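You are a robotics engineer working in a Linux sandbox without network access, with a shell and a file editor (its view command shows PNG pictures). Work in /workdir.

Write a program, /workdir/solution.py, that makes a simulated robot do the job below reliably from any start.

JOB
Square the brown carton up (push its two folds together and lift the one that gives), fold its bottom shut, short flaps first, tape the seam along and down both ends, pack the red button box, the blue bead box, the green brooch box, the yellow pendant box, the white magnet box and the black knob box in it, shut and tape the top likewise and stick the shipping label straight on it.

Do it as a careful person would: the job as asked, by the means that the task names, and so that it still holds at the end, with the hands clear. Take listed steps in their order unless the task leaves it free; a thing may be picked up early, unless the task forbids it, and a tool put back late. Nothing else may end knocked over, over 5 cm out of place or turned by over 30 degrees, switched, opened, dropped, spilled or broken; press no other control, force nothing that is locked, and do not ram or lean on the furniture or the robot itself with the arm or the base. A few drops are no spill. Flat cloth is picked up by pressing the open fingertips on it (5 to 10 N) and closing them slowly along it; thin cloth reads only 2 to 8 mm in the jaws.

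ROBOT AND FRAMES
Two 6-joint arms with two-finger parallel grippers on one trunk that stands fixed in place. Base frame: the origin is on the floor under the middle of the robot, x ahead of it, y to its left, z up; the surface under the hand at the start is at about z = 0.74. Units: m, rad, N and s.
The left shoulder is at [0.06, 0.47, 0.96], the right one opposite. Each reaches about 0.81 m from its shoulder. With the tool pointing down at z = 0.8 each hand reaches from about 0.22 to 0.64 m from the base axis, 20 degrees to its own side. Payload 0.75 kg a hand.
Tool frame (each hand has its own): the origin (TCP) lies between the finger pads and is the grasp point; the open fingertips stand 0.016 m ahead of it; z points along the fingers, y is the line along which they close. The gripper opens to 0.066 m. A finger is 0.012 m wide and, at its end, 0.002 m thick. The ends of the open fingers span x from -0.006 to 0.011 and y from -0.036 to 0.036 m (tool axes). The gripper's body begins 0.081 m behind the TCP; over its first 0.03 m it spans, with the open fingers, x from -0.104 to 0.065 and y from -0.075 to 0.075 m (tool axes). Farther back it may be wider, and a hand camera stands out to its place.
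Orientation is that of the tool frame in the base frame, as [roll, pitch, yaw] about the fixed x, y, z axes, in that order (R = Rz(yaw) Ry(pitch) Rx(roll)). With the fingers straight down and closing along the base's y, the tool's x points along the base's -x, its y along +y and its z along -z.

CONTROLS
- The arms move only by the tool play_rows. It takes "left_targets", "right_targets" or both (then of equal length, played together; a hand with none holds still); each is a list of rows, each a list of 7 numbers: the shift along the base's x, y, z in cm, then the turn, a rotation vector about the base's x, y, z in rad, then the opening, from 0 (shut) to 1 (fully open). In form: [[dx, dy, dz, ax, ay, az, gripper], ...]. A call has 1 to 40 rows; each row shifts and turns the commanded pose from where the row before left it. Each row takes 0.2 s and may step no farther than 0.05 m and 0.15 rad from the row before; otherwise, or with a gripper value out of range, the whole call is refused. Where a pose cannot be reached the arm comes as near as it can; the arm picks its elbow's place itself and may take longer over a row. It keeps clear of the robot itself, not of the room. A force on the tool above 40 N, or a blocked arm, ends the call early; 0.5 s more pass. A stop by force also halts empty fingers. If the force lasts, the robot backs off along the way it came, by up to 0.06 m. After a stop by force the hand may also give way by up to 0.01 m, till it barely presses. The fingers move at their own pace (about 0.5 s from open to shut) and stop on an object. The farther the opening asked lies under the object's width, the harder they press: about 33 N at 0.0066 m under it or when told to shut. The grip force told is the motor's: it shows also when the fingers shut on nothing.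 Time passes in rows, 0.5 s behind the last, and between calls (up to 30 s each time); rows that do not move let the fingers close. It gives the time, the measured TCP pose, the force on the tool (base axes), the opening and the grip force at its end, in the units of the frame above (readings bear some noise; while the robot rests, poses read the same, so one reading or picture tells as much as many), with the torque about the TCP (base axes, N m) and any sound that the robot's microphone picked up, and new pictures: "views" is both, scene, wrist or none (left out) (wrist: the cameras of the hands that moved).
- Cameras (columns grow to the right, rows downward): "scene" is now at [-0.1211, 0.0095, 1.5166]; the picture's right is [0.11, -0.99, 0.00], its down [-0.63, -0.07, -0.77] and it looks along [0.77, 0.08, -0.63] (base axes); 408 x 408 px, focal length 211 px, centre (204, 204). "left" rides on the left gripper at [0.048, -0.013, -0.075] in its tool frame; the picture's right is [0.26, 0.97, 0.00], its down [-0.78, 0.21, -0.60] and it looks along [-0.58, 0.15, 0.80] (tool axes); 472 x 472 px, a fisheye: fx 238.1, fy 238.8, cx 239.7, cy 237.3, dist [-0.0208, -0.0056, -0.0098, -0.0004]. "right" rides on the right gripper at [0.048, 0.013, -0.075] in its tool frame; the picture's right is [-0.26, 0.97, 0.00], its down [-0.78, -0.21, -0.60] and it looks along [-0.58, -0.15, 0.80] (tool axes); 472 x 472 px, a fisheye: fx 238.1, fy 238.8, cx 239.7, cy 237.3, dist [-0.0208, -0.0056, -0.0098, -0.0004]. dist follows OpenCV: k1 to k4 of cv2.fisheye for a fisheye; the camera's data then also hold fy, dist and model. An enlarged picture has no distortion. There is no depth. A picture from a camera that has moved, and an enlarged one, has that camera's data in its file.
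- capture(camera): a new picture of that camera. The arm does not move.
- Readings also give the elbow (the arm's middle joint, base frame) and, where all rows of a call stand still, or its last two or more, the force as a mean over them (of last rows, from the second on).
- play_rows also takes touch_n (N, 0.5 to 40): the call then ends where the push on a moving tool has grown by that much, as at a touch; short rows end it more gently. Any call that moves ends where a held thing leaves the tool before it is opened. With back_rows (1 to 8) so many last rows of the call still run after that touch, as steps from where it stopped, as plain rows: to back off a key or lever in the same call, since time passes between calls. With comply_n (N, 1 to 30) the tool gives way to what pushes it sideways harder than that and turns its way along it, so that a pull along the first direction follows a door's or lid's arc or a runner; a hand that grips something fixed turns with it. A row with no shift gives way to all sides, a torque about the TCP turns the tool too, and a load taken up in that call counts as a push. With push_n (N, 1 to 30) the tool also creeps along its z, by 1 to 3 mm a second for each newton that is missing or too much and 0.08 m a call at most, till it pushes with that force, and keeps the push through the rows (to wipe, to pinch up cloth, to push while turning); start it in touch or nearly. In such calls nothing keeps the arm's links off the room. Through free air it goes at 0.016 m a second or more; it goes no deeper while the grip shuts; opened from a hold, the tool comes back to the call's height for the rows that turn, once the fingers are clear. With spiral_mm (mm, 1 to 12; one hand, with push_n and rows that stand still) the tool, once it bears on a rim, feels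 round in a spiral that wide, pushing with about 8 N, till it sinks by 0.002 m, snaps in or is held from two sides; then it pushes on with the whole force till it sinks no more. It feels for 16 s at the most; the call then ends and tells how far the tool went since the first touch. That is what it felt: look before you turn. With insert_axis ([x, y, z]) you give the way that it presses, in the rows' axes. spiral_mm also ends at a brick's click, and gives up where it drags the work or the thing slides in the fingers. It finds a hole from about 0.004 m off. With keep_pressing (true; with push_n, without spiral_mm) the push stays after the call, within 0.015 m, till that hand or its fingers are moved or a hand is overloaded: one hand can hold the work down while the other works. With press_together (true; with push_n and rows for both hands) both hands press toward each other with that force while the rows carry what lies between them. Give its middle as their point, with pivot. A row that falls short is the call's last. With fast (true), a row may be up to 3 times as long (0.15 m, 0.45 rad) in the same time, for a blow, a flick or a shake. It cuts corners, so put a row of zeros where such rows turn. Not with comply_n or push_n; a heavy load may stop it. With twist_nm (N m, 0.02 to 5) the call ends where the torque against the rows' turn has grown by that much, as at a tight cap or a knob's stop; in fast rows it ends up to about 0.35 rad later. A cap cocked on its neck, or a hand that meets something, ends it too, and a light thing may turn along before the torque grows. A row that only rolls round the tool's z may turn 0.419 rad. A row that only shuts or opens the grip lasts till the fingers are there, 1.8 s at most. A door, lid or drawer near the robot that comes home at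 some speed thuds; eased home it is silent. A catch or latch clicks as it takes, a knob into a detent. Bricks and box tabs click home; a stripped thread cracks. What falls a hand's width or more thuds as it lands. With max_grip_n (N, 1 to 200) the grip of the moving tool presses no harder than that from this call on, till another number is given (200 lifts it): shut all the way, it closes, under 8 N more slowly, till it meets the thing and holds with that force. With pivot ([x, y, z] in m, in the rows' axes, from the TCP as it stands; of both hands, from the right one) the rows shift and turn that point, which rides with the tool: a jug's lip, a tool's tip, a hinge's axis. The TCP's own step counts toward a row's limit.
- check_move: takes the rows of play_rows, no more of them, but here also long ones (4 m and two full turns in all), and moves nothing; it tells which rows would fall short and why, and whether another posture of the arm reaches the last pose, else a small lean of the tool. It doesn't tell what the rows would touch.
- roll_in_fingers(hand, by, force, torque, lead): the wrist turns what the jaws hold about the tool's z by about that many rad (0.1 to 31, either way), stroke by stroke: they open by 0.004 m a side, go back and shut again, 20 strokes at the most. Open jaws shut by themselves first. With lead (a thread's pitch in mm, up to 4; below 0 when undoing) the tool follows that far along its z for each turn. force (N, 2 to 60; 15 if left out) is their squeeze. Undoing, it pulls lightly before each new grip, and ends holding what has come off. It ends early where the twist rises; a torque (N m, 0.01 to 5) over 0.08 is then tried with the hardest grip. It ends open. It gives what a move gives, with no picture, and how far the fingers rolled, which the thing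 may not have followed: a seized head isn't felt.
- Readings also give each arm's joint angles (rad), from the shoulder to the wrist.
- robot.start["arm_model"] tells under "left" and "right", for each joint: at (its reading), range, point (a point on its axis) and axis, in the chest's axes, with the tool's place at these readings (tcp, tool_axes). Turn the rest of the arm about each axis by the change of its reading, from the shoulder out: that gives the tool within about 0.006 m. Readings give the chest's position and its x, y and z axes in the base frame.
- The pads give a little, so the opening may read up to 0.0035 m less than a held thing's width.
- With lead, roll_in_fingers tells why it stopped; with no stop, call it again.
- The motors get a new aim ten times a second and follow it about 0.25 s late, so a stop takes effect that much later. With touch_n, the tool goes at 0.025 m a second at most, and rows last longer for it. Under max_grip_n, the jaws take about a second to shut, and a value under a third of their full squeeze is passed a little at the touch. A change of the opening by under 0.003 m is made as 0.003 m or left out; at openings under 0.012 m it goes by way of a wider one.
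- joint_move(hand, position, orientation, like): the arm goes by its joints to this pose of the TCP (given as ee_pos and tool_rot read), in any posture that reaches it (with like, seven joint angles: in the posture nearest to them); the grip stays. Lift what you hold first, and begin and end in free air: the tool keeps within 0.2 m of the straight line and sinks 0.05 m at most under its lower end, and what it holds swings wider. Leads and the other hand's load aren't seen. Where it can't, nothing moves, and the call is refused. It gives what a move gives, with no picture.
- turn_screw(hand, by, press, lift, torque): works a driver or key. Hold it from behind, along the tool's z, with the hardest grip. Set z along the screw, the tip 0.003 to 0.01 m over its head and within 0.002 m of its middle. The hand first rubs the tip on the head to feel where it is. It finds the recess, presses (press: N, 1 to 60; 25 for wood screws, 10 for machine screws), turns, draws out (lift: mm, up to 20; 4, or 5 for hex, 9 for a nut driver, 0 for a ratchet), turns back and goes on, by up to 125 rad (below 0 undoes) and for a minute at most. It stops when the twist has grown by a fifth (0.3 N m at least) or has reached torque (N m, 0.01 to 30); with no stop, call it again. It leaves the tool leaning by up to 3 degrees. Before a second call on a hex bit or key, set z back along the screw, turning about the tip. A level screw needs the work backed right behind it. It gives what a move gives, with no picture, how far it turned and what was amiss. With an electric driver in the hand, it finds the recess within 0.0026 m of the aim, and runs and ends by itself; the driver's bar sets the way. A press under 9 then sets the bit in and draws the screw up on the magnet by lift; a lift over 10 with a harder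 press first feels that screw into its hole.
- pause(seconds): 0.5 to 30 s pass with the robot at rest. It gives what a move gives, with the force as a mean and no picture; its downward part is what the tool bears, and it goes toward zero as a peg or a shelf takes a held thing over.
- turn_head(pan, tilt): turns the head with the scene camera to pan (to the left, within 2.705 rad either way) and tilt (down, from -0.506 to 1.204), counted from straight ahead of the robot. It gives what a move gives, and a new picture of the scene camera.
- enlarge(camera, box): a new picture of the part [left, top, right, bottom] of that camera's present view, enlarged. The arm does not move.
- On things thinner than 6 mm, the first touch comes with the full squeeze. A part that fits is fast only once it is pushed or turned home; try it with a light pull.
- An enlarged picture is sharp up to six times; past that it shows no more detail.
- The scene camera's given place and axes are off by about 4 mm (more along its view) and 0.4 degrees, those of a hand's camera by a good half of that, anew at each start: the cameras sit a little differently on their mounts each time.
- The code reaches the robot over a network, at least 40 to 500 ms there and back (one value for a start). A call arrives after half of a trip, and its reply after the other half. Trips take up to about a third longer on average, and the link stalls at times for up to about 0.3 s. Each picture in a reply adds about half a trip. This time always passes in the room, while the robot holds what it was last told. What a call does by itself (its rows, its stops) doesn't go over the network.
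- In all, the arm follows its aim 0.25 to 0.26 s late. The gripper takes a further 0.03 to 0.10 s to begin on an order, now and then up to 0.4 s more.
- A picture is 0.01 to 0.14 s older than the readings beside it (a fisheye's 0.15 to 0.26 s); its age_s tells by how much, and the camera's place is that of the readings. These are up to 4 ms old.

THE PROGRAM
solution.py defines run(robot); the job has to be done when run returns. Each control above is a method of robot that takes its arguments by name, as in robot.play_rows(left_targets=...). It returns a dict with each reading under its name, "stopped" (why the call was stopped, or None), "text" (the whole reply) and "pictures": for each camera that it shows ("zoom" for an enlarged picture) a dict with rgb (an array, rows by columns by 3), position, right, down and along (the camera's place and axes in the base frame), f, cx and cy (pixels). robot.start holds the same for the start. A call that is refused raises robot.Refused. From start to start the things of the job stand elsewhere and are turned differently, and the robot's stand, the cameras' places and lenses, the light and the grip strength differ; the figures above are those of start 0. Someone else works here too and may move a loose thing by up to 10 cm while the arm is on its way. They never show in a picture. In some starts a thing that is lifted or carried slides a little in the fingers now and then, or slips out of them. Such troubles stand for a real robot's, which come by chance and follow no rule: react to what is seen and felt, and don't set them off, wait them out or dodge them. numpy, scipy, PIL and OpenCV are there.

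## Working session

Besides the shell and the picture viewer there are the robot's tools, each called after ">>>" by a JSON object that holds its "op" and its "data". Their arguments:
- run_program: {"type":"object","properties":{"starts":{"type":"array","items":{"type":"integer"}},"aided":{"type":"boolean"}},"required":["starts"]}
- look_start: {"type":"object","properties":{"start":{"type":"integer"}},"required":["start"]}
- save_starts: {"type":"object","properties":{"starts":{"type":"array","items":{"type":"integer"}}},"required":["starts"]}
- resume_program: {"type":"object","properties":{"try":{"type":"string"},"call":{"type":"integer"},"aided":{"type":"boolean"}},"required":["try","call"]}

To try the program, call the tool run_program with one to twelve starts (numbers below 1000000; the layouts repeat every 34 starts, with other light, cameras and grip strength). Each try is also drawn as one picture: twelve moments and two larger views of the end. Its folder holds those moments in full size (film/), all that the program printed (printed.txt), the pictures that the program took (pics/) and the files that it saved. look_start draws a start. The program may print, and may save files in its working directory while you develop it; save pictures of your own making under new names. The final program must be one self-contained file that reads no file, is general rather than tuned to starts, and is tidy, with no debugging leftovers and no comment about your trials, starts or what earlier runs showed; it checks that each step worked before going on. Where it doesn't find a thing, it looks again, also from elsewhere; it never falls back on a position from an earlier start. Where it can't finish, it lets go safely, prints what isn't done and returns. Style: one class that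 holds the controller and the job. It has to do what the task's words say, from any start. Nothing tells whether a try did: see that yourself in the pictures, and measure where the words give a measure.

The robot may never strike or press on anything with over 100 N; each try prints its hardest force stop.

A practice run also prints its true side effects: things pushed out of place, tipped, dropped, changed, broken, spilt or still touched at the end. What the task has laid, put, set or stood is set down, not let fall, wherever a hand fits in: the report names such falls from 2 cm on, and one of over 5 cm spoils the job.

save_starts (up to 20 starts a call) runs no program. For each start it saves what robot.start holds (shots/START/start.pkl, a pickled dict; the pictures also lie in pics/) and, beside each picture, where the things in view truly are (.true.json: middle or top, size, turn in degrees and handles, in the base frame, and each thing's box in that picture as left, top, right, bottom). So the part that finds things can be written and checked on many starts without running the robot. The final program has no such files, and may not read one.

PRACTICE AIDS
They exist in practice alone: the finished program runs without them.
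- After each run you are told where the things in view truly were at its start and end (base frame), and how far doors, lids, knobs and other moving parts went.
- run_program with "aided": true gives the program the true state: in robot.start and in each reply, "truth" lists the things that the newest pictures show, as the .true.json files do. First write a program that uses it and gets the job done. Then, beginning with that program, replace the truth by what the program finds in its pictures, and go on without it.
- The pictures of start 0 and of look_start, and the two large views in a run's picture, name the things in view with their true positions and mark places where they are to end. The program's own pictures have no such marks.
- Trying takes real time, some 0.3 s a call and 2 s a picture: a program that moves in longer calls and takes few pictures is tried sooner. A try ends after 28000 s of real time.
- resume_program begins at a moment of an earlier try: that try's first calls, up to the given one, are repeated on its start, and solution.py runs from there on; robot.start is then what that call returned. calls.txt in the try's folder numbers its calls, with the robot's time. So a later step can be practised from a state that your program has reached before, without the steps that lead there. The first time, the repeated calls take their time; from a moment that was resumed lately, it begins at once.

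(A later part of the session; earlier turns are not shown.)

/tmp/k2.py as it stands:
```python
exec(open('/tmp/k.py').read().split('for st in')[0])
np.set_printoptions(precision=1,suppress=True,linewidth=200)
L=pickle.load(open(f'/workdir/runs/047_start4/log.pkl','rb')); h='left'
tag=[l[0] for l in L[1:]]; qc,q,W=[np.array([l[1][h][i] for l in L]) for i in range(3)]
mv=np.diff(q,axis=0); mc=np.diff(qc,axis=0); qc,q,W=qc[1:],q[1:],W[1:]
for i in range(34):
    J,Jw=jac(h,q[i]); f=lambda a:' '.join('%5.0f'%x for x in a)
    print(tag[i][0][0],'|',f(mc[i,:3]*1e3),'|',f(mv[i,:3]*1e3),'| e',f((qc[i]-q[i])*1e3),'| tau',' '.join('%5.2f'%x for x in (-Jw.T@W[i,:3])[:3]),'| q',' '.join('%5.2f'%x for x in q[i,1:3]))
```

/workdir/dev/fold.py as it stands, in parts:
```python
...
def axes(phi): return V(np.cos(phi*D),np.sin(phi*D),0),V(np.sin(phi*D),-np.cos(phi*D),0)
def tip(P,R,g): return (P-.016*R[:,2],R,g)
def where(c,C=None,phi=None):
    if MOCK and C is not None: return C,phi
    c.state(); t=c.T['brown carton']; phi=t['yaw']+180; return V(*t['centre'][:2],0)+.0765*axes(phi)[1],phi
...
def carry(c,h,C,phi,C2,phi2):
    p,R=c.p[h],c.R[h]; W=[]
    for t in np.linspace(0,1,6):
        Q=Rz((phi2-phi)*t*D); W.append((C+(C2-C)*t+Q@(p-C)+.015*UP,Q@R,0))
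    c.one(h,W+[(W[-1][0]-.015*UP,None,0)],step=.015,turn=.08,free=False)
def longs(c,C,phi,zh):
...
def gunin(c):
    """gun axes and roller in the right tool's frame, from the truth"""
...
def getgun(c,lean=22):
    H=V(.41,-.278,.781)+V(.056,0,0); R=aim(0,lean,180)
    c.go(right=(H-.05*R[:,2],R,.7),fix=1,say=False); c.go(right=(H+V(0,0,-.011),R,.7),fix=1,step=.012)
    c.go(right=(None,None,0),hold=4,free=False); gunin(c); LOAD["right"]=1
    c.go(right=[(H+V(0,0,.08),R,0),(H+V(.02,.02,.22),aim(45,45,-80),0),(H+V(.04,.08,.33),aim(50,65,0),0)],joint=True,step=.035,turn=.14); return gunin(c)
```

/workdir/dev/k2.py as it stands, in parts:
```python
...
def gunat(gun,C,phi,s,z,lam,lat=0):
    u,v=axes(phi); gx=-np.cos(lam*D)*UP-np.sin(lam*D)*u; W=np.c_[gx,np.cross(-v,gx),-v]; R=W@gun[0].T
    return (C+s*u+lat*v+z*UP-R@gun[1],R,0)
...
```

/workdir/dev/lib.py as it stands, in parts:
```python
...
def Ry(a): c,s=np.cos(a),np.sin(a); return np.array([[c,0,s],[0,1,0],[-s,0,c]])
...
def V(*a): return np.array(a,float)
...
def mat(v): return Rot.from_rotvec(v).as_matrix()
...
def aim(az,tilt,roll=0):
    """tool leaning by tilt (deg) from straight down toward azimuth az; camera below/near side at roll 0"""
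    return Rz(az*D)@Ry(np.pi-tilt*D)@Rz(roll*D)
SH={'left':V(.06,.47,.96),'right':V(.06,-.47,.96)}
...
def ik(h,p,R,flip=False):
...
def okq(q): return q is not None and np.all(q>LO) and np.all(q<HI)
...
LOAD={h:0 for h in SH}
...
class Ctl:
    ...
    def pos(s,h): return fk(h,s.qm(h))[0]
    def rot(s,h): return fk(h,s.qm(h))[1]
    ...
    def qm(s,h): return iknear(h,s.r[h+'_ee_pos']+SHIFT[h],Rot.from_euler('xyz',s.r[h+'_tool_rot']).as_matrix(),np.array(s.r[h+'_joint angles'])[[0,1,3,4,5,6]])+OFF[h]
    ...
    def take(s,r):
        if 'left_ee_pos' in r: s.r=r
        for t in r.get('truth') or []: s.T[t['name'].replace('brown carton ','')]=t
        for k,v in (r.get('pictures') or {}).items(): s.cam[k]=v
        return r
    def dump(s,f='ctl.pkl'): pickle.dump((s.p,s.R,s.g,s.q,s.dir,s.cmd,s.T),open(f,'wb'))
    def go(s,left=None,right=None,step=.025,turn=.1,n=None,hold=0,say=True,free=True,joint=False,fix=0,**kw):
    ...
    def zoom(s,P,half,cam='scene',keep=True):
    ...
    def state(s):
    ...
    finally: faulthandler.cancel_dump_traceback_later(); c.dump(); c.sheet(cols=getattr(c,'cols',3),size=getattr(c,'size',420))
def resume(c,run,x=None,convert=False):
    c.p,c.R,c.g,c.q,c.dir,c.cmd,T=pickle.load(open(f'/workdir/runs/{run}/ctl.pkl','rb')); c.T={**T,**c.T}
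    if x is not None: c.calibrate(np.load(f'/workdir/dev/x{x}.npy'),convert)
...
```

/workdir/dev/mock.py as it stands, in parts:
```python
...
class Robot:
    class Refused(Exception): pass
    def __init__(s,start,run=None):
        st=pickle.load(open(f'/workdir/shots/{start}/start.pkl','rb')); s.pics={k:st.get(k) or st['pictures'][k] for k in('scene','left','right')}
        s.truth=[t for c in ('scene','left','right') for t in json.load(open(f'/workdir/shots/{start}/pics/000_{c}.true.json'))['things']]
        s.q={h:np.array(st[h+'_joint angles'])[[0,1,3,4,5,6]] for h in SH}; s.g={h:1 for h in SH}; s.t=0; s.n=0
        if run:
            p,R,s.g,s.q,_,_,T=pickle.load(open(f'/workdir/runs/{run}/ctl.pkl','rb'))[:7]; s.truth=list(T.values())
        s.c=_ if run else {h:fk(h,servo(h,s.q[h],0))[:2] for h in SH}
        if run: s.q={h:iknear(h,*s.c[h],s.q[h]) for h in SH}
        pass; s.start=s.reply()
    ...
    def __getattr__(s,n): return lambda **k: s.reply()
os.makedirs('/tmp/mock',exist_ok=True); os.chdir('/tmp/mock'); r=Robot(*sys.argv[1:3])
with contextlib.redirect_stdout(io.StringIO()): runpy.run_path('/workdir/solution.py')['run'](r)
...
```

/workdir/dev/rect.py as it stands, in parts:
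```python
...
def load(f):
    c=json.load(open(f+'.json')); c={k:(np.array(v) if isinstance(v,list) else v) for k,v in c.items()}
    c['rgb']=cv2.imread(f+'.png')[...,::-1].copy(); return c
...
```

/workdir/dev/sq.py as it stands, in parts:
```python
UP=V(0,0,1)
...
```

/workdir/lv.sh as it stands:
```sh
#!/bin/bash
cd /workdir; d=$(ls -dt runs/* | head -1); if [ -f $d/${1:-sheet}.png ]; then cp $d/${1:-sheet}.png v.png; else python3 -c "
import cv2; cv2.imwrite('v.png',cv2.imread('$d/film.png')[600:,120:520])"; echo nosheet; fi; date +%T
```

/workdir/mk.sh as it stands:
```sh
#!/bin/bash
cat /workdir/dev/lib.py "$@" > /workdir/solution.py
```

```bash
cd /workdir && cat > dev/k3.py <<'E'
exec(open('/workdir/dev/k2.py').read().split('for C in')[0])
import itertools
def ev(C,phi,be,top,l0,s1,l1):
    G=Ry(-be*D)@np.diag([1.,-1,-1]); a=V(.041,-.015,.007); gun=G,a+G@V(.141,-.051,0); dm=0;q5=9;Q=[]
    P=[(-.13,-.045,l0),(-.095,-.045,l0),(-.095,0.012,l0)]+[(s,-.005,np.interp(s,[-.095,s1,.11],[l0,l1,55])) for s in np.linspace(-.09,.11,11)]+[(.095,-.045,55),(.14,-.045,55)]
    for s,dz,lam in P:
        p,R,_=gunat(gun,C,phi,s,top+dz,lam); q=ik('right',p,R)
        if not okq(q): return 9,0,9
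        dm=max(dm,np.linalg.norm(p-.2*R[:,2]-SH['right'])); q5=min(q5,q[4]); Q.append(q)
    return dm,q5,np.abs(np.array(Q)[:,[3,5]]).max()
for C in (V(.41,.06,0),V(.41,.03,0),V(.41,0,0),V(.41,-.04,0)):
  for be in (25,35,45):
    best=[]
    for phi,s1,l1 in itertools.product((140,145,150,155,160,165,170),(0,.04,.08),(-15,0,20)):
        r=np.array([ev(C,phi,b,top,-3,s1,l1) for b in(be-4,be+4) for top in(.914,.844)])
        best.append((min((.595-r[:,0].max())*15,r[:,1].min()),phi,s1,l1,r[:,0].max().round(3),r[:2,1].min().round(2),r[2:,1].min().round(2),r[:,2].max().round(1)))
    best.sort(reverse=True); print(C[:2],be,*[str([float(x) for x in b[1:]]) for b in best[:2]])
E
timeout 300 python3 dev/k3.py
```

```text
[0.41 0.06] 25 [150.0, 0.08, -15.0, 0.573, 0.16, 0.29, 1.9] [150.0, 0.04, -15.0, 0.573, 0.13, 0.25, 1.8]
[0.41 0.06] 35 [170.0, 0.08, 20.0, 9.0, 0.0, 0.0, 9.0] [170.0, 0.08, 0.0, 9.0, 0.0, 0.0, 9.0]
[0.41 0.06] 45 [170.0, 0.08, 20.0, 9.0, 0.0, 0.0, 9.0] [170.0, 0.08, 0.0, 9.0, 0.0, 0.0, 9.0]
[0.41 0.03] 25 [150.0, 0.04, -15.0, 0.545, 0.18, 0.23, 2.0] [155.0, 0.08, 0.0, 0.561, 0.18, 0.22, 2.1]
[0.41 0.03] 35 [150.0, 0.08, -15.0, 0.579, 0.28, 0.5, 1.6] [150.0, 0.04, -15.0, 0.579, 0.28, 0.49, 1.6]
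[0.41 0.03] 45 [170.0, 0.08, 20.0, 9.0, 0.0, 0.0, 9.0] [170.0, 0.08, 0.0, 9.0, 0.0, 0.0, 9.0]
[0.41 0.  ] 25 [165.0, 0.08, -15.0, 0.582, 0.27, 0.22, 2.4] [145.0, 0.08, -15.0, 0.546, 0.2, 0.24, 2.3]
[0.41 0.  ] 35 [150.0, 0.04, -15.0, 0.563, 0.27, 0.46, 1.6] [155.0, 0.08, 0.0, 0.578, 0.25, 0.45, 1.8]
[0.41 0.  ] 45 [150.0, 0.08, 20.0, 0.598, 0.47, 0.7, 1.4] [150.0, 0.08, 0.0, 0.598, 0.48, 0.71, 1.4]
[ 0.41 -0.04] 25 [165.0, 0.08, -15.0, 0.564, 0.32, 0.26, 2.5] [145.0, 0.08, -15.0, 0.507, 0.19, 0.21, 2.2]
[ 0.41 -0.04] 35 [145.0, 0.08, -15.0, 0.543, 0.24, 0.43, 1.6] [150.0, 0.04, -15.0, 0.544, 0.21, 0.4, 1.7]
[ 0.41 -0.04] 45 [150.0, 0.08, 20.0, 0.578, 0.41, 0.63, 1.4] [150.0, 0.08, 0.0, 0.578, 0.43, 0.66, 1.4]
```

```bash
cd /workdir && cat >> dev/fold.py <<'E'
def tape(c,C,phi,top,dbg=True):
    u,v=axes(phi); h='right'
    def tw():
        r=c.pos(h)+c.rot(h)@gunin(c)[1]-C if not MOCK else C; print('      roller s %.0f lat %.0f z %.0f'%(r@u*1000,r@v*1000,r[2]*1000),'dq',np.round((c.q[h]-c.qm(h))*1000),'q5 %.2f'%c.qm(h)[4])
    def to(*W,step=.006,**k): c.go(right=[gunat(gun,C,phi,s,top+z,lam) for s,z,lam in W],free=False,step=step,turn=.05,say=False,**k); print(W[-1],end=''); tw()
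    gun=gunin(c); c.go(right=gunat(gun,C,phi,-.15,top+.02,-8,-.05),joint=True); gun=gunin(c)
    c.go(right=gunat(gun,C,phi,-.135,top-.045,-8),fix=1); gun=gunin(c)
    to((-.088,-.045,-8),(-.088,-.004,-8),(-.095,.012,-8),(-.097,-.016,-10),(-.01,-.016,-12))
    c.go(left=[(c.p['left']+.05*UP,None,1),tip(C+(top+.08)*UP+.13*v+.05*u,aim(phi+120,40),1)],say=False); c.state()
    to((.09,-.016,-12)); c.state()
    to(*[(.09,-.016,a) for a in(0,15,30,45,55)],step=.012); C,phi=where(c,C,phi); c.zoom(C+(top+.04)*UP,.2); u,v=axes(phi)
    P=C+top*UP-.02*u+.01*v; RL=aim(phi+120,35)
    c.go(left=tip(P+.04*UP,RL,1),fix=1,say=False); c.go(left=tip(P-.012*UP,RL,1),free=False,step=.008)
    to((.103,-.014,55),(.11,-.012,55),(.098,-.012,55)); to((.09,-.014,55)); to((.09,-.048,55)); c.state(); c.zoom(C+.1*u+top*UP,.14)
    to((.10,-.048,35)); to((.15,-.048,35)); to((.19,0,35)); to((.19,.05,20)); c.state()
    c.go(right=gunat(gun,C,phi,.1,top+.1,0,-.12),say=False); c.go(left=tip(C+(top+.1)*UP+.13*v+.05*u,aim(phi+120,40),1),say=False); c.state(); c.zoom(C+top*UP,.17)
E
cat > dev/e28.py <<'E'
def main(c):
    resume(c,'040_start4',4,False); C,phi=where(c,V(.391,.023,0),82); zh=.912
    c.go(right=[(c.p['right']+V(0,-.05,.04),None,1),(V(.36,-.27,1.05),aim(60,20),1)],say=False)
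    u,v=axes(phi); H=C-.073*v+zh*UP; p,R=c.p['left'],c.R['left']
    c.go(left=[(H+mat(-u*a*D)@(p-H),mat(-u*a*D)@R,0) for a in(10,20,30)],free=False,step=.012,turn=.08,say=False)
    Q=mat(u*20*D); c.go(left=(None,None,.4),hold=2,free=False,say=False)
    c.go(left=(H+Q@(.05*u+.045*UP),Q@aim(phi+180,18),.4),fix=1,say=False); c.go(left=(None,None,0),hold=3,free=False); C,phi=where(c,C,phi)
    carry(c,'left',C,phi,V(.41,.03,0),150); C,phi=where(c,V(.41,.03,0),150); u,v=axes(phi)
    c.go(left=(None,None,.4),hold=3,free=False,say=False); c.go(left=(c.p['left']-.07*c.R['left'][:,2],None,.4),say=False); c.state(); assert MOCK or c.T['inside']['top'][2]<.91
    c.go(left=(C+.1*u+.05*v+1.07*UP,aim(phi+180,30),0),say=False); C,phi=where(c,C,phi)
    longs(c,C,phi,zh); C,phi=where(c,C,phi)
    c.go(right=(V(.36,-.27,1.0),aim(90,5),.7),joint=True,say=False); c.take(c.robot.turn_head(pan=0,tilt=.75))
    getgun(c,25); c.dump('ctl0.pkl'); tape(c,C,phi,.915)
E
./mk.sh dev/sq.py dev/fold.py dev/e28.py; timeout 100 python3 dev/mock.py 4 040_start4
```

```text
mock ok 96 s 53 calls
```

>>> {"op": "resume_program", "data": {"try": "040_start4", "call": 113, "aided": true}}

```text
start 4: the program ran to its end; ended at 225 s after 96 calls; force stops 1, the hardest at 44 N; side effects: tape gun is still touched; carton left is still touched; picture: runs/054_start4/film.png
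truly, at the start (base frame, m): red button box middle [0.395, 0.397, 0.769], turned -87.0 degrees; brown carton inside top [0.423, 0.1, 0.818], turned -90.0 degrees; blue bead box middle [0.395, 0.303, 0.769], turned -94.0 degrees; green brooch box middle [0.485, 0.397, 0.769], turned -89.0 degrees; yellow pendant box middle [0.485, 0.303, 0.769], turned -87.0 degrees; white magnet box middle [0.575, 0.397, 0.769], turned -94.0 degrees; black knob box middle [0.575, 0.303, 0.769], turned -89.0 degrees; shipping label middle [0.5, -0.407, 0.827], turned -90.0 degrees; brown carton back bottom flap middle [0.379, -0.05, 0.751], turned to 0.0 degrees (shut 90.0, open 0.0); brown carton front bottom flap middle [0.379, 0.1, 0.742], turned to 0.0 degrees (shut 90.0, open 0.0); brown carton left bottom flap middle [0.383, 0.13, 0.748], turned to 0.0 degrees (shut 90.0, open 0.0); brown carton back wall middle [0.466, -0.05, 0.751], turned to 178.0 degrees (shut 90.0, open 0.0); brown carton left wall middle [0.465, 0.13, 0.748], turned to 2.0 degrees (shut 90.0, open 0.0); brown carton back top flap middle [0.552, -0.05, 0.751], turned to 0.0 degrees (shut 90.0, open 0.0); brown carton front top flap middle [0.552, 0.1, 0.742], turned to 0.0 degrees (shut 90.0, open 0.0); brown carton left top flap middle [0.548, 0.13, 0.748], turned to 0.0 degrees (shut 90.0, open 0.0)
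truly, at the end (base frame, m): brown carton middle [0.28, 0.095, 0.863], turned -1.0 degrees; red button box middle [0.395, 0.397, 0.769], turned -87.0 degrees; brown carton inside top [0.278, 0.172, 0.905], turned -1.0 degrees; blue bead box middle [0.395, 0.303, 0.769], turned -94.0 degrees; green brooch box middle [0.485, 0.397, 0.769], turned -89.0 degrees; yellow pendant box middle [0.485, 0.303, 0.769], turned -87.0 degrees; white magnet box middle [0.575, 0.397, 0.769], turned -94.0 degrees; black knob box middle [0.575, 0.303, 0.769], turned -89.0 degrees; shipping label middle [0.5, -0.407, 0.827], turned -90.0 degrees; red tape gun middle [0.107, 0.186, 1.053], turned -33.0 degrees; brown carton back bottom flap middle [0.277, 0.211, 0.911], turned to 90.3 degrees (shut 90.0, open 0.0); brown carton back wall middle [0.283, 0.249, 0.863], turned to 89.7 degrees (shut 90.0, open 0.0); brown carton left bottom flap middle [0.209, 0.174, 0.9], turned to 90.0 degrees (shut 90.0, open 0.0); brown carton right bottom flap middle [0.345, 0.17, 0.914], turned to 90.0 degrees (shut 90.0, open 0.0); brown carton front bottom flap middle [0.276, 0.133, 0.912], turned to 88.9 degrees (shut 90.0, open 0.0); brown carton left wall middle [0.175, 0.175, 0.852], turned to 90.3 degrees (shut 90.0, open 0.0)
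truly, parts that move: brown carton back bottom flap turns from 90 (shut) to 0 (open) degrees: 0 at the start, 0 to 90.3 on the way, 90.3 at the end; brown carton front bottom flap turns from 90 (shut) to 0 (open) degrees: 0 at the start, 0 to 90.3 on the way, 88.9 at the end; brown carton left bottom flap turns from 90 (shut) to 0 (open) degrees: 0 at the start, 0 to 91 on the way, 90 at the end; brown carton back wall turns from 90 (shut) to 0 (open) degrees: 178 at the start, 87.9 to 178 on the way, 89.7 at the end; brown carton left wall turns from 90 (shut) to 0 (open) degrees: 2 at the start, 2 to 92.1 on the way, 90.3 at the end; brown carton back top flap turns from 90 (shut) to 0 (open) degrees: 0 at the start, 0 to 0.1 on the way, 0.1 at the end; brown carton front top flap turns from 90 (shut) to 0 (open) degrees: 0 at the start, 0 to 1.5 on the way, 1.5 at the end; brown carton left top flap turns from 90 (shut) to 0 (open) degrees: 0 at the start, 0 to 0 on the way, -0 at the end
-17.2
      roller s -78 lat -9 z 899 dq [ 39.   1.   9.  42.  14. 111.] q5 0.60
    C[0.266, 0.052, 0.864] yaw-32.0 tilt90 bbf=90 bw=89 fbf=89 in[0.307, 0.117, 0.906] -32.0 lbf=90 rbf=90 rw=91
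(0.09, -0.016, -12)   gun in tool [ 46. -21.  14.] [-30.  11. -33.] beta 31.9 yaw -9.5
      roller s 48 lat -1 z 895 dq [27.  3. 11. 22.  1. 86.] q5 0.46
    C[0.265, 0.066, 0.876] yaw-26.0 tilt92 bbf=90 bw=89 fbf=89 in[0.295, 0.138, 0.915] -26.0 rbf=90 rtf=0 rw=91
    ['heard: snap'] None
(0.09, -0.016, 55)   gun in tool [ 43. -19.  24.] [-20.   6. -42.] beta 46.3 yaw -5.3
      roller s 69 lat 48 z 918 dq [16. -5. 21. 28. -5. 44.] q5 1.00
    C[0.276, 0.11, 0.876] yaw-2.0 tilt95 bbf=89 bw=90 fbf=89 ftf=1 in[0.273, 0.19, 0.911] -2.0 lbf=90 ltf=-0 lw=90 rbf=90
t198 l[302 199 934] e[ 7 -4 17] r2.8 F[ 2  1 20]
(0.098, -0.012, 55)   gun in tool [ 46. -19.  17.] [-33.   5. -32.] beta 31.8 yaw -4.2
      roller s 89 lat 2 z 913 dq [ 3. -0. 16. -3.  3. 29.] q5 0.69
(0.09, -0.014, 55)   gun in tool [ 46. -19.  17.] [-33.   4. -32.] beta 31.6 yaw -3.9
      roller s 81 lat 1 z 913 dq [ 1.  4. 13. -2.  4. 35.] q5 0.67
    ['heard: rip'] None
(0.09, -0.048, 55)   gun in tool [ 44. -22.  14.] [-35.   7. -31.] beta 29.5 yaw -7.4
      roller s 73 lat -0 z 907 dq [-1. 12. 20. 30.  2. 95.] q5 0.66
    C[0.28, 0.11, 0.863] yaw-2.0 tilt90 bbf=90 bw=90 fbf=89 in[0.28, 0.187, 0.905] -2.0 lbf=90 lw=90 rbf=90
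    ['heard: rip, rip'] None
(0.1, -0.048, 35)   gun in tool [ 45. -22.  13.] [-35.   8. -29.] beta 27.9 yaw -8.3
      roller s 110 lat 1 z 910 dq [-33.  34.  32. -12.   5.  63.] q5 0.49
    ['heard: rip'] None
(0.15, -0.048, 35)   gun in tool [ 54. -10.  16.] [-30.   6. -27.] beta 27.2 yaw 0.8
      roller s 147 lat -10 z 871 dq [-5.  1. 28.  0.  1. 36.] q5 0.58
(0.19, 0, 35)   gun in tool [ 49. -15.  13.] [-34.   3. -30.] beta 27.5 yaw -0.1
      roller s 188 lat -15 z 911 dq [ -3. -14.  23.  -4.  -9.  17.] q5 0.76
    ['heard: snap'] None
(0.19, 0.05, 20)   gun in tool [ 50. -14.  14.] [-33.   3. -30.] beta 27.5 yaw -0.5
      roller s 186 lat -15 z 960 dq [ -0. -36.  68.  -6. -36.  23.] q5 0.91
    C[0.28, 0.109, 0.863] yaw-2.0 tilt90 bbf=90 fbf=89 ftf=1 in[0.28, 0.186, 0.905] -2.0 lbf=90 ltf=-0 lw=90
    [] stopped in row 3 (right hand): the force on the tool passed its limit at 44 N (the readings are from after the stop); the commanded pose is now the measured one
    C[0.28, 0.095, 0.863] yaw-1.0 tilt90 bbf=90 fbf=89 ftf=2 in[0.278, 0.172, 0.905] -1.0 lbf=90 ltf=-0 lw=90
```

```bash
cd /workdir && ./lv.sh
```

```text
15:19:35
```

View /workdir/v.png

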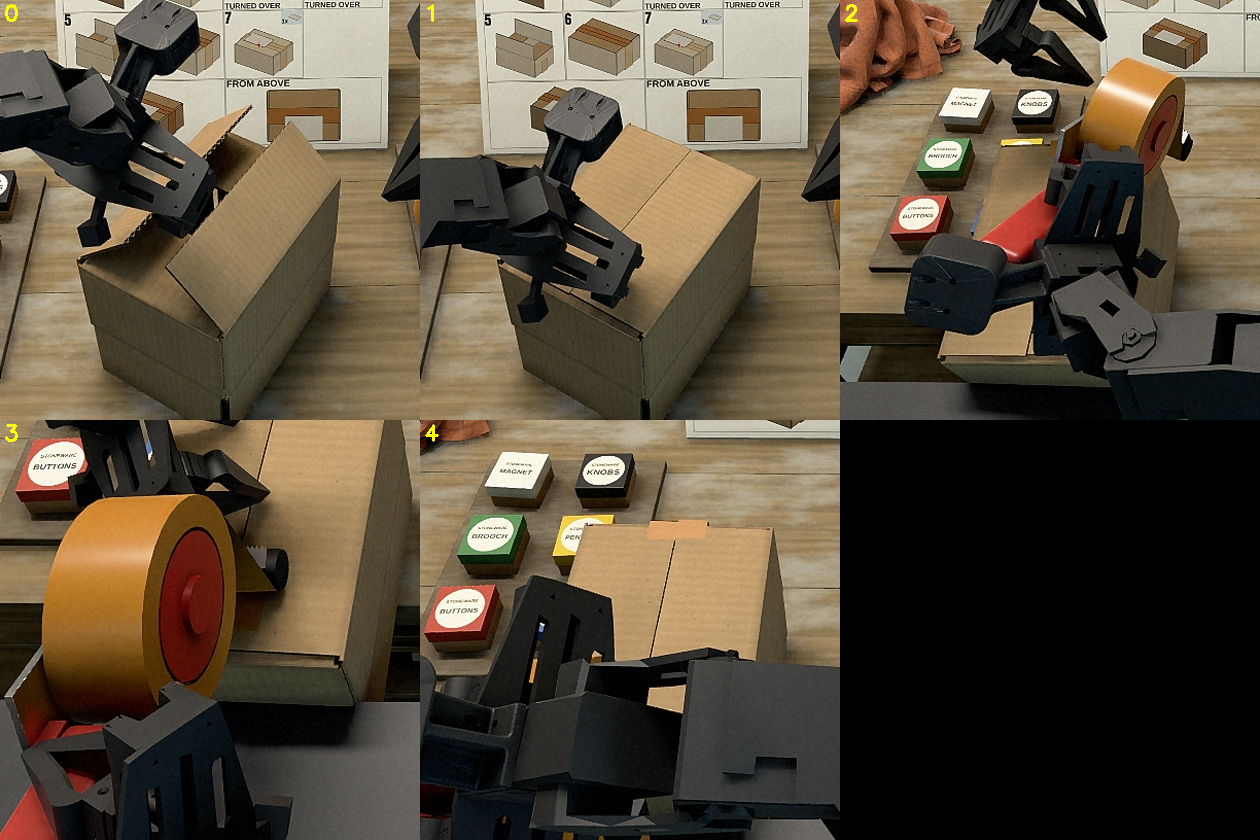

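```bash
cd /workdir && sed -n 1,45p runs/054_start4/printed.txt | cut -c1-140 | tail -28; grep -n "play_rows" runs/054_start4/calls.txt | sed -n '95,130p' | tr '\n' ';' | cut -c1-900
```

```text
t165 r[ 504 -195 1113] e[-2  3  2] r0.8 F[ 1  0 -8] w21.8/33
   gun in tool [ 39. -14.  11.] [-40.   4. -38.] beta 31.7 yaw -0.7
   gun in tool [ 39. -14.  11.] [-40.   4. -38.] beta 31.7 yaw -0.7
t168 r[ 567 -114 1103] e[ 0  3 -6] r0.5 F[-11  -4  -8] w21.8/33
   gun in tool [ 42. -14.  14.] [-36.   4. -37.] beta 33.1 yaw -0.6
t169 r[ 581  -71 1048] e[-1 -4  2] r0.3 F[-11  -6  -6] w21.8/33
t170 r[ 584  -66 1047] e[2 0 0] r0.4 F[-11  -7  -7] w21.8/33
   gun in tool [ 42. -15.  14.] [-36.   3. -37.] beta 32.8 yaw -0.5
    ['heard: rip, rip, rip, rip'] None
(-0.01, -0.016, -12)   gun in tool [ 37. -27.  11.] [-36.  17. -32.] beta 30.1 yaw -17.2
      roller s -78 lat -9 z 899 dq [ 39.   1.   9.  42.  14. 111.] q5 0.60
    C[0.266, 0.052, 0.864] yaw-32.0 tilt90 bbf=90 bw=89 fbf=89 in[0.307, 0.117, 0.906] -32.0 lbf=90 rbf=90 rw=91
(0.09, -0.016, -12)   gun in tool [ 46. -21.  14.] [-30.  11. -33.] beta 31.9 yaw -9.5
      roller s 48 lat -1 z 895 dq [27.  3. 11. 22.  1. 86.] q5 0.46
    C[0.265, 0.066, 0.876] yaw-26.0 tilt92 bbf=90 bw=89 fbf=89 in[0.295, 0.138, 0.915] -26.0 rbf=90 rtf=0 rw=91
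    ['heard: snap'] None
(0.09, -0.016, 55)   gun in tool [ 43. -19.  24.] [-20.   6. -42.] beta 46.3 yaw -5.3
      roller s 69 lat 48 z 918 dq [16. -5. 21. 28. -5. 44.] q5 1.00
    C[0.276, 0.11, 0.876] yaw-2.0 tilt95 bbf=89 bw=90 fbf=89 ftf=1 in[0.273, 0.19, 0.911] -2.0 lbf=90 ltf=-0 lw=90 rbf=90
t198 l[302 199 934] e[ 7 -4 17] r2.8 F[ 2  1 20]
(0.098, -0.012, 55)   gun in tool [ 46. -19.  17.] [-33.   5. -32.] beta 31.8 yaw -4.2
      roller s 89 lat 2 z 913 dq [ 3. -0. 16. -3.  3. 29.] q5 0.69
(0.09, -0.014, 55)   gun in tool [ 46. -19.  17.] [-33.   4. -32.] beta 31.6 yaw -3.9
      roller s 81 lat 1 z 913 dq [ 1.  4. 13. -2.  4. 35.] q5 0.67
    ['heard: rip'] None
(0.09, -0.048, 55)   gun in tool [ 44. -22.  14.] [-35.   7. -31.] beta 29.5 yaw -7.4
      roller s 73 lat -0 z 907 dq [-1. 12. 20. 30.  2. 95.] q5 0.66
    C[0.28, 0.11, 0.863] yaw-2.0 tilt90 bbf=90 bw=90 fbf=89 in[0.28, 0.187, 0.905] -2.0 lbf=90 lw=90 rbf=90
179:179 194.8 s play_rows;180:180 195.8 s play_rows;181:181 197.8 s play_rows;182:182 205.6 s play_rows;185:185 206.8 s play_rows;188:188 208.8 s play_rows;193:193 211.8 s play_rows;196:196 214.4 s play_rows;199:199 217.4 s play_rows;202:202 221.0 s play_rows;206:206 222.4 s play_rows;207:207 224.6 s play_rows;
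```

```bash
cd /workdir && awk '$2>163 && $2<169' runs/054_start4/calls.txt; grep -n "C\[" runs/054_start4/printed.txt | sed -n 5,9p | cut -c1-140; python3 - <<'E'
s=open('/workdir/dev/fold.py').read(); s=s[:s.index('def tape(')]
s+='''def tape(c,C,phi,top,dbg=True):
    u,v=axes(phi); h='right'
    def tw():
        r=c.pos(h)+c.rot(h)@gun[1]-C-top*UP; print('  s %.0f lat %.0f z %.0f'%(r@u*1000,r@v*1000,r[2]*1000),'dq',np.round((c.q[h]-c.qm(h))*1000),'q5 %.2f'%c.qm(h)[4]); return r@u,r[2]
    def to(*W,step=.006,free=False,**k): c.go(right=[gunat(gun,C,phi,s,top+z,lam) for s,z,lam in W],free=free,step=step,turn=.06,say=False,**k); print(W[-1],end=''); return tw()
    gun=gunin(c); c.go(right=gunat(gun,C,phi,-.15,top+.02,-8,-.05),joint=True,say=False); gun=gunin(c)
    c.go(right=gunat(gun,C,phi,-.135,top-.045,-8),fix=1,say=False); gun=gunin(c)
    sw,_=to((-.088,-.045,-8),hold=1); to((-.088,-.004,-8)); to((-.09,.022,-8),hold=1); to((-.097,.018,-8),free=True)
    s,z=to((-.097,-.018,-10)); assert MOCK or z>.006
    to((-.01,-.018,-12))
    c.go(left=[(c.p['left']+.05*UP,None,1),tip(C+(top+.08)*UP+.13*v+.05*u,aim(phi+120,40),1)],say=False); c.state()
    to((.05,-.018,-12)); to((.098,-.018,-5)); c.state(); gun=gunin(c)
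    to((.098,.018,-5),free=True); to(*[(.105,.018,a) for a in(15,30,45,55)],step=.02,free=True); gun=gunin(c); C,phi=where(c,C,phi); c.zoom(C+(top+.04)*UP,.2); u,v=axes(phi)
    P=C+top*UP-.02*u+.01*v; RL=aim(phi+120,35)
    c.go(left=tip(P+.04*UP,RL,1),fix=1,say=False); c.go(left=tip(P-.012*UP,RL,1),free=False,step=.008)
    to((.128,.015,55),(.126,-.006,55),free=True); to((.088,-.006,55)); to((.088,-.04,55)); c.state(); c.zoom(C+.1*u+top*UP,.14)
    to((.125,-.04,55),free=True); to((.16,-.02,50),free=True); to((.17,.04,30),free=True,step=.015); c.state()
    c.go(right=gunat(gun,C,phi,.05,top+.1,0,-.14),say=False); c.go(left=tip(C+(top+.1)*UP+.13*v+.05*u,aim(phi+120,40),1),say=False); c.state(); c.zoom(C+top*UP,.17)
'''
open('/workdir/dev/fold.py','w').write(s)
E
sed -i "s#def resume(c,run,x=None,convert=False):#def resume(c,run,x=None,convert=False,f='ctl'):#; s#runs/{run}/ctl.pkl#runs/{run}/{f}.pkl#" dev/lib.py
sed -i "s#def __init__(s,start,run=None):#def __init__(s,start,run=None,f='ctl'):#; s#runs/{run}/ctl.pkl#runs/{run}/{f}.pkl#; s#sys.argv\[1:3\]#sys.argv[1:4]#" dev/mock.py
cat > dev/e29.py <<'E'
def main(c):
    resume(c,'054_start4',4,False,'ctl0'); LOAD['right']=1; C,phi=where(c,V(.41,.03,0),150); tape(c,C,phi,.915)
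E
./mk.sh dev/sq.py dev/fold.py dev/e29.py; timeout 100 python3 dev/mock.py 4 054_start4 ctl0
```

```text
153 165.4 s play_rows
154 165.5 s capture
155 165.6 s capture
156 165.7 s capture
157 165.8 s capture
158 167.8 s play_rows
159 167.9 s capture
160 168.0 s capture
7:    C[0.368, -0.039, 0.864] yaw-33.0 tilt90 bbf=38 bw=90 fbf=22 in[0.409, 0.026, 0.906] -33.0 lbf=86 ltf=0 lw=90 rbf=85
9:    C[0.368, -0.038, 0.864] yaw-33.0 tilt90 bbf=90 bw=90 fbf=90 in[0.409, 0.027, 0.906] -33.0 lbf=90 lw=90 rbf=90 rw=90
10:    C[0.368, -0.037, 0.864] yaw-32.0 tilt90 bbf=47 bw=90 fbf=46 lbf=87 ltf=0 lw=90 rbf=87 rw=90
12:    C[0.368, -0.037, 0.864] yaw-32.0 tilt90 bbf=90 bw=90 fbf=88 in[0.409, 0.028, 0.906] -32.0 lbf=90 ltf=0 lw=90 rbf=90
13:    C[0.368, -0.037, 0.864] yaw-32.0 tilt90 bbf=90 bw=90 fbf=88 ftf=1 in[0.409, 0.028, 0.906] -32.0 lbf=90 ltf=0 lw=90 rbf=90
mock ok 49 s 32 calls
```

>>> {"op": "resume_program", "data": {"try": "054_start4", "call": 155, "aided": true}}

```text
start 4: the program ran to its end; ended at 221 s after 45 calls; force stops 0; side effects: tape gun is still touched; picture: runs/055_start4/film.png
truly, at the start (base frame, m): red button box middle [0.395, 0.397, 0.769], turned -87.0 degrees; brown carton inside top [0.423, 0.1, 0.818], turned -90.0 degrees; blue bead box middle [0.395, 0.303, 0.769], turned -94.0 degrees; green brooch box middle [0.485, 0.397, 0.769], turned -89.0 degrees; yellow pendant box middle [0.485, 0.303, 0.769], turned -87.0 degrees; white magnet box middle [0.575, 0.397, 0.769], turned -94.0 degrees; black knob box middle [0.575, 0.303, 0.769], turned -89.0 degrees; shipping label middle [0.5, -0.407, 0.827], turned -90.0 degrees; brown carton back bottom flap middle [0.379, -0.05, 0.751], turned to 0.0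 degrees (shut 90.0, open 0.0); brown carton front bottom flap middle [0.379, 0.1, 0.742], turned to 0.0 degrees (shut 90.0, open 0.0); brown carton left bottom flap middle [0.383, 0.13, 0.748], turned to 0.0 degrees (shut 90.0, open 0.0); brown carton back wall middle [0.466, -0.05, 0.751], turned to 178.0 degrees (shut 90.0, open 0.0); brown carton left wall middle [0.465, 0.13, 0.748], turned to 2.0 degrees (shut 90.0, open 0.0); brown carton back top flap middle [0.552, -0.05, 0.751], turned to 0.0 degrees (shut 90.0, open 0.0); brown carton front top flap middle [0.552, 0.1, 0.742], turned to 0.0 degrees (shut 90.0, open 0.0); brown carton left top flap middle [0.548, 0.13, 0.748], turned to 0.0 degrees (shut 90.0, open 0.0)
truly, at the end (base frame, m): brown carton middle [0.374, -0.027, 0.864], turned -30.0 degrees; red button box middle [0.395, 0.397, 0.769], turned -87.0 degrees; brown carton inside top [0.413, 0.04, 0.906], turned -30.0 degrees; blue bead box middle [0.395, 0.303, 0.769], turned -94.0 degrees; green brooch box middle [0.485, 0.397, 0.769], turned -89.0 degrees; yellow pendant box middle [0.485, 0.303, 0.769], turned -87.0 degrees; white magnet box middle [0.575, 0.397, 0.769], turned -94.0 degrees; black knob box middle [0.575, 0.303, 0.769], turned -89.0 degrees; shipping label middle [0.5, -0.407, 0.827], turned -90.0 degrees; red tape gun middle [0.337, -0.094, 1.15], turned 146.0 degrees; brown carton back bottom flap middle [0.433, 0.073, 0.912], turned to 90.3 degrees (shut 90.0, open 0.0); brown carton left bottom flap middle [0.354, 0.074, 0.908], turned to 90.0 degrees (shut 90.0, open 0.0); brown carton back wall middle [0.452, 0.106, 0.864], turned to 90.2 degrees (shut 90.0, open 0.0); brown carton front bottom flap middle [0.393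, 0.006, 0.912], turned to 90.3 degrees (shut 90.0, open 0.0); brown carton right bottom flap middle [0.472, 0.005, 0.908], turned to 90.0 degrees (shut 90.0, open 0.0); brown carton left wall middle [0.321, 0.094, 0.864], turned to 89.8 degrees (shut 90.0, open 0.0)
truly, parts that move: brown carton back bottom flap turns from 90 (shut) to 0 (open) degrees: 0 at the start, 0 to 90.3 on the way, 90.3 at the end; brown carton front bottom flap turns from 90 (shut) to 0 (open) degrees: 0 at the start, 0 to 90.3 on the way, 90.3 at the end; brown carton left bottom flap turns from 90 (shut) to 0 (open) degrees: 0 at the start, 0 to 91 on the way, 90 at the end; brown carton back wall turns from 90 (shut) to 0 (open) degrees: 178 at the start, 87.9 to 178 on the way, 90.2 at the end; brown carton left wall turns from 90 (shut) to 0 (open) degrees: 2 at the start, 2 to 92.1 on the way, 89.8 at the end; brown carton back top flap turns from 90 (shut) to 0 (open) degrees: 0 at the start, 0 to 0 on the way, 0 at the end; brown carton front top flap turns from 90 (shut) to 0 (open) degrees: 0 at the start, 0 to 1.6 on the way, 0.4 at the end; brown carton left top flap turns from 90 (shut) to 0 (open) degrees: 0 at the start, 0 to 0 on the way, 0 at the end
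0 rbf=90
   gun in tool [ 40. -13.  10.] [-41.   3. -37.] beta 30.4 yaw 0.0
   gun in tool [ 41. -15.  11.] [-40.   3. -35.] beta 29.9 yaw -0.4
   gun in tool [ 41. -14.  11.] [-40.   2. -36.] beta 30.2 yaw 0.2
    ['heard: rip'] None
(-0.088, -0.045, -8)  s -116 lat -4 z -45 dq [20.  8. -2. 23. 16. 46.] q5 0.59
    ['heard: rip'] None
(-0.088, -0.004, -8)  s -114 lat -3 z -8 dq [16.  1. -2. 21. 13. 55.] q5 0.69
    ['heard: rip'] None
(-0.09, 0.022, -8)  s -96 lat -0 z 18 dq [ 3. -7.  5. 13.  2. -2.] q5 0.77
(-0.097, 0.018, -8)  s -100 lat 1 z 15 dq [0. 0. 0. 0. 0. 0.] q5 0.77
    ['heard: rip'] None
(-0.097, -0.018, -10)  s -90 lat 10 z 6 dq [  2.  22.   7. -26.  18. -44.] q5 0.69
    ['heard: rip, rip, rip'] None
(-0.01, -0.018, -12)  s -7 lat 5 z 6 dq [ -6.  37.  -0.   6.  12. -27.] q5 0.55
    C[0.371, -0.036, 0.864] yaw-31.0 tilt90 bbf=90 bw=90 fbf=90 in[0.411, 0.03, 0.906] -31.0 lbf=90 lw=90 rbf=90
    ['heard: rip, rip'] None
(0.05, -0.018, -12)  s 56 lat 5 z 6 dq [-10.  30.  12.  31.   3. -55.] q5 0.45
    ['heard: rip'] None
(0.098, -0.018, -5)  s 106 lat 2 z 5 dq [ -9.  36.   0.  14.   2. -36.] q5 0.37
    C[0.357, -0.029, 0.874] yaw-31.0 tilt89 bbf=90 bw=90 fbf=90 lbf=90 lw=90 rbf=90 rw=90
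   gun in tool [ 41. -12.  10.] [-42.  -0. -34.] beta 27.9 yaw 3.5
(0.098, 0.018, -5)  s 97 lat -0 z 21 dq [0. 0. 0. 0. 0. 0.] q5 0.42
(0.105, 0.018, 55)  s 107 lat 3 z 17 dq [0. 0. 0. 0. 0. 0.] q5 0.92
   gun in tool [ 38. -15.  10.] [-45.   1. -35.] beta 28.6 yaw 0.8
    C[0.374, -0.038, 0.864] yaw-31.0 tilt90 bbf=90 fbf=90 in[0.413, 0.028, 0.906] -31.0 lbf=90 ltf=0 lw=90
t204 l[437  30 932] e[ 1 -5 16] r1.8 F[ 2  0 16]
(0.126, -0.006, 55)  s 124 lat -1 z -5 dq [0. 0. 0. 0. 0. 0.] q5 0.95
    ['heard: rip'] None
(0.088, -0.006, 55)  s 111 lat -1 z -8 dq [-27.   5.   7. -13.  -0. -37.] q5 0.88
    ['heard: rip'] None
(0.088, -0.04, 55)  s 109 lat -0 z -46 dq [-22.   4.   0. -12.   9. -38.] q5 0.86
    C[0.376, -0.044, 0.864] yaw-30.0 tilt90 bbf=90 bw=90 fbf=90 in[0.415, 0.023, 0.906] -30.0 lbf=90 rbf=90 rw=90
(0.125, -0.04, 55)  s 127 lat -1 z -42 dq [0. 0. 0. 0. 0. 0.] q5 0.94
(0.16, -0.02, 50)  s 158 lat -2 z -20 dq [0. 0. 0. 0. 0. 0.] q5 0.96
    ['heard: snap'] None
(0.17, 0.04, 30)  s 170 lat 2 z 43 dq [0. 0. 0. 0. 0. 0.] q5 0.87
    C[0.376, -0.044, 0.864] yaw-30.0 tilt90 bbf=90 fbf=90 in[0.415, 0.023, 0.906] -30.0 lbf=90 lw=90 rbf=90 rw=90
    C[0.374, -0.027, 0.864] yaw-30.0 tilt90 bbf=90 fbf=90 in[0.413, 0.04, 0.906] -30.0 lbf=90 lw=90 rbf=90 rw=90
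```

```bash
cd /workdir && ./lv.sh
```

```text
15:24:39
```

View /workdir/v.png

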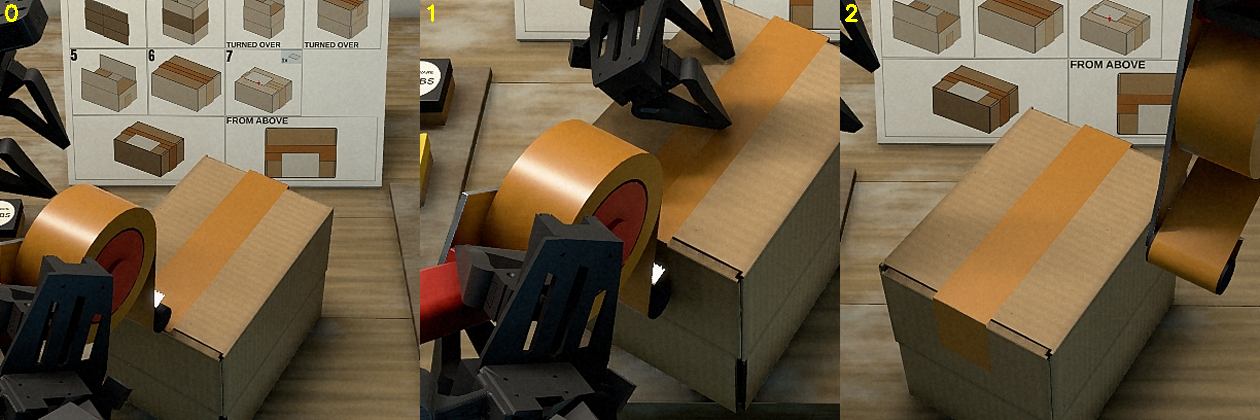

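```bash
cd /workdir
python3 - <<'E'
import json
d=json.load(open('/workdir/shots/4/pics/000_scene.true.json'))
print([k for k in d]); 
for t in d['things']:
    if 'label' in t['name'] or 'red b' in t['name'] or 'inside' in t['name']: print(t)
for k in d:
    if k!='things': print(k,d[k])
import cv2,glob
f=sorted(glob.glob('/workdir/runs/055_start4/pics/*zoom.png'))
a=cv2.imread(f[0]); cv2.imwrite('/workdir/v.png',cv2.resize(a[0:190,60:380],None,fx=3.5,fy=3.5,interpolation=cv2.INTER_CUBIC))
E
```

```text
['time_s', 'things']
{'name': 'red button box', 'centre': [0.395, 0.397, 0.769], 'size': [0.052, 0.052, 0.034], 'yaw': -87.0, 'tilt': 0, 'foot_top_z': [0.752, 0.786], 'box': [102, 251, 119, 265]}
{'name': 'brown carton inside', 'top': [0.423, 0.1, 0.818], 'size': [0.198, 0.138], 'yaw': -90.0}
{'name': 'shipping label', 'centre': [0.5, -0.407, 0.827], 'size': [0.076, 0.114, 0.0], 'yaw': -90.0, 'tilt': 0, 'foot_top_z': [0.826, 0.828]}
time_s 0.0
```

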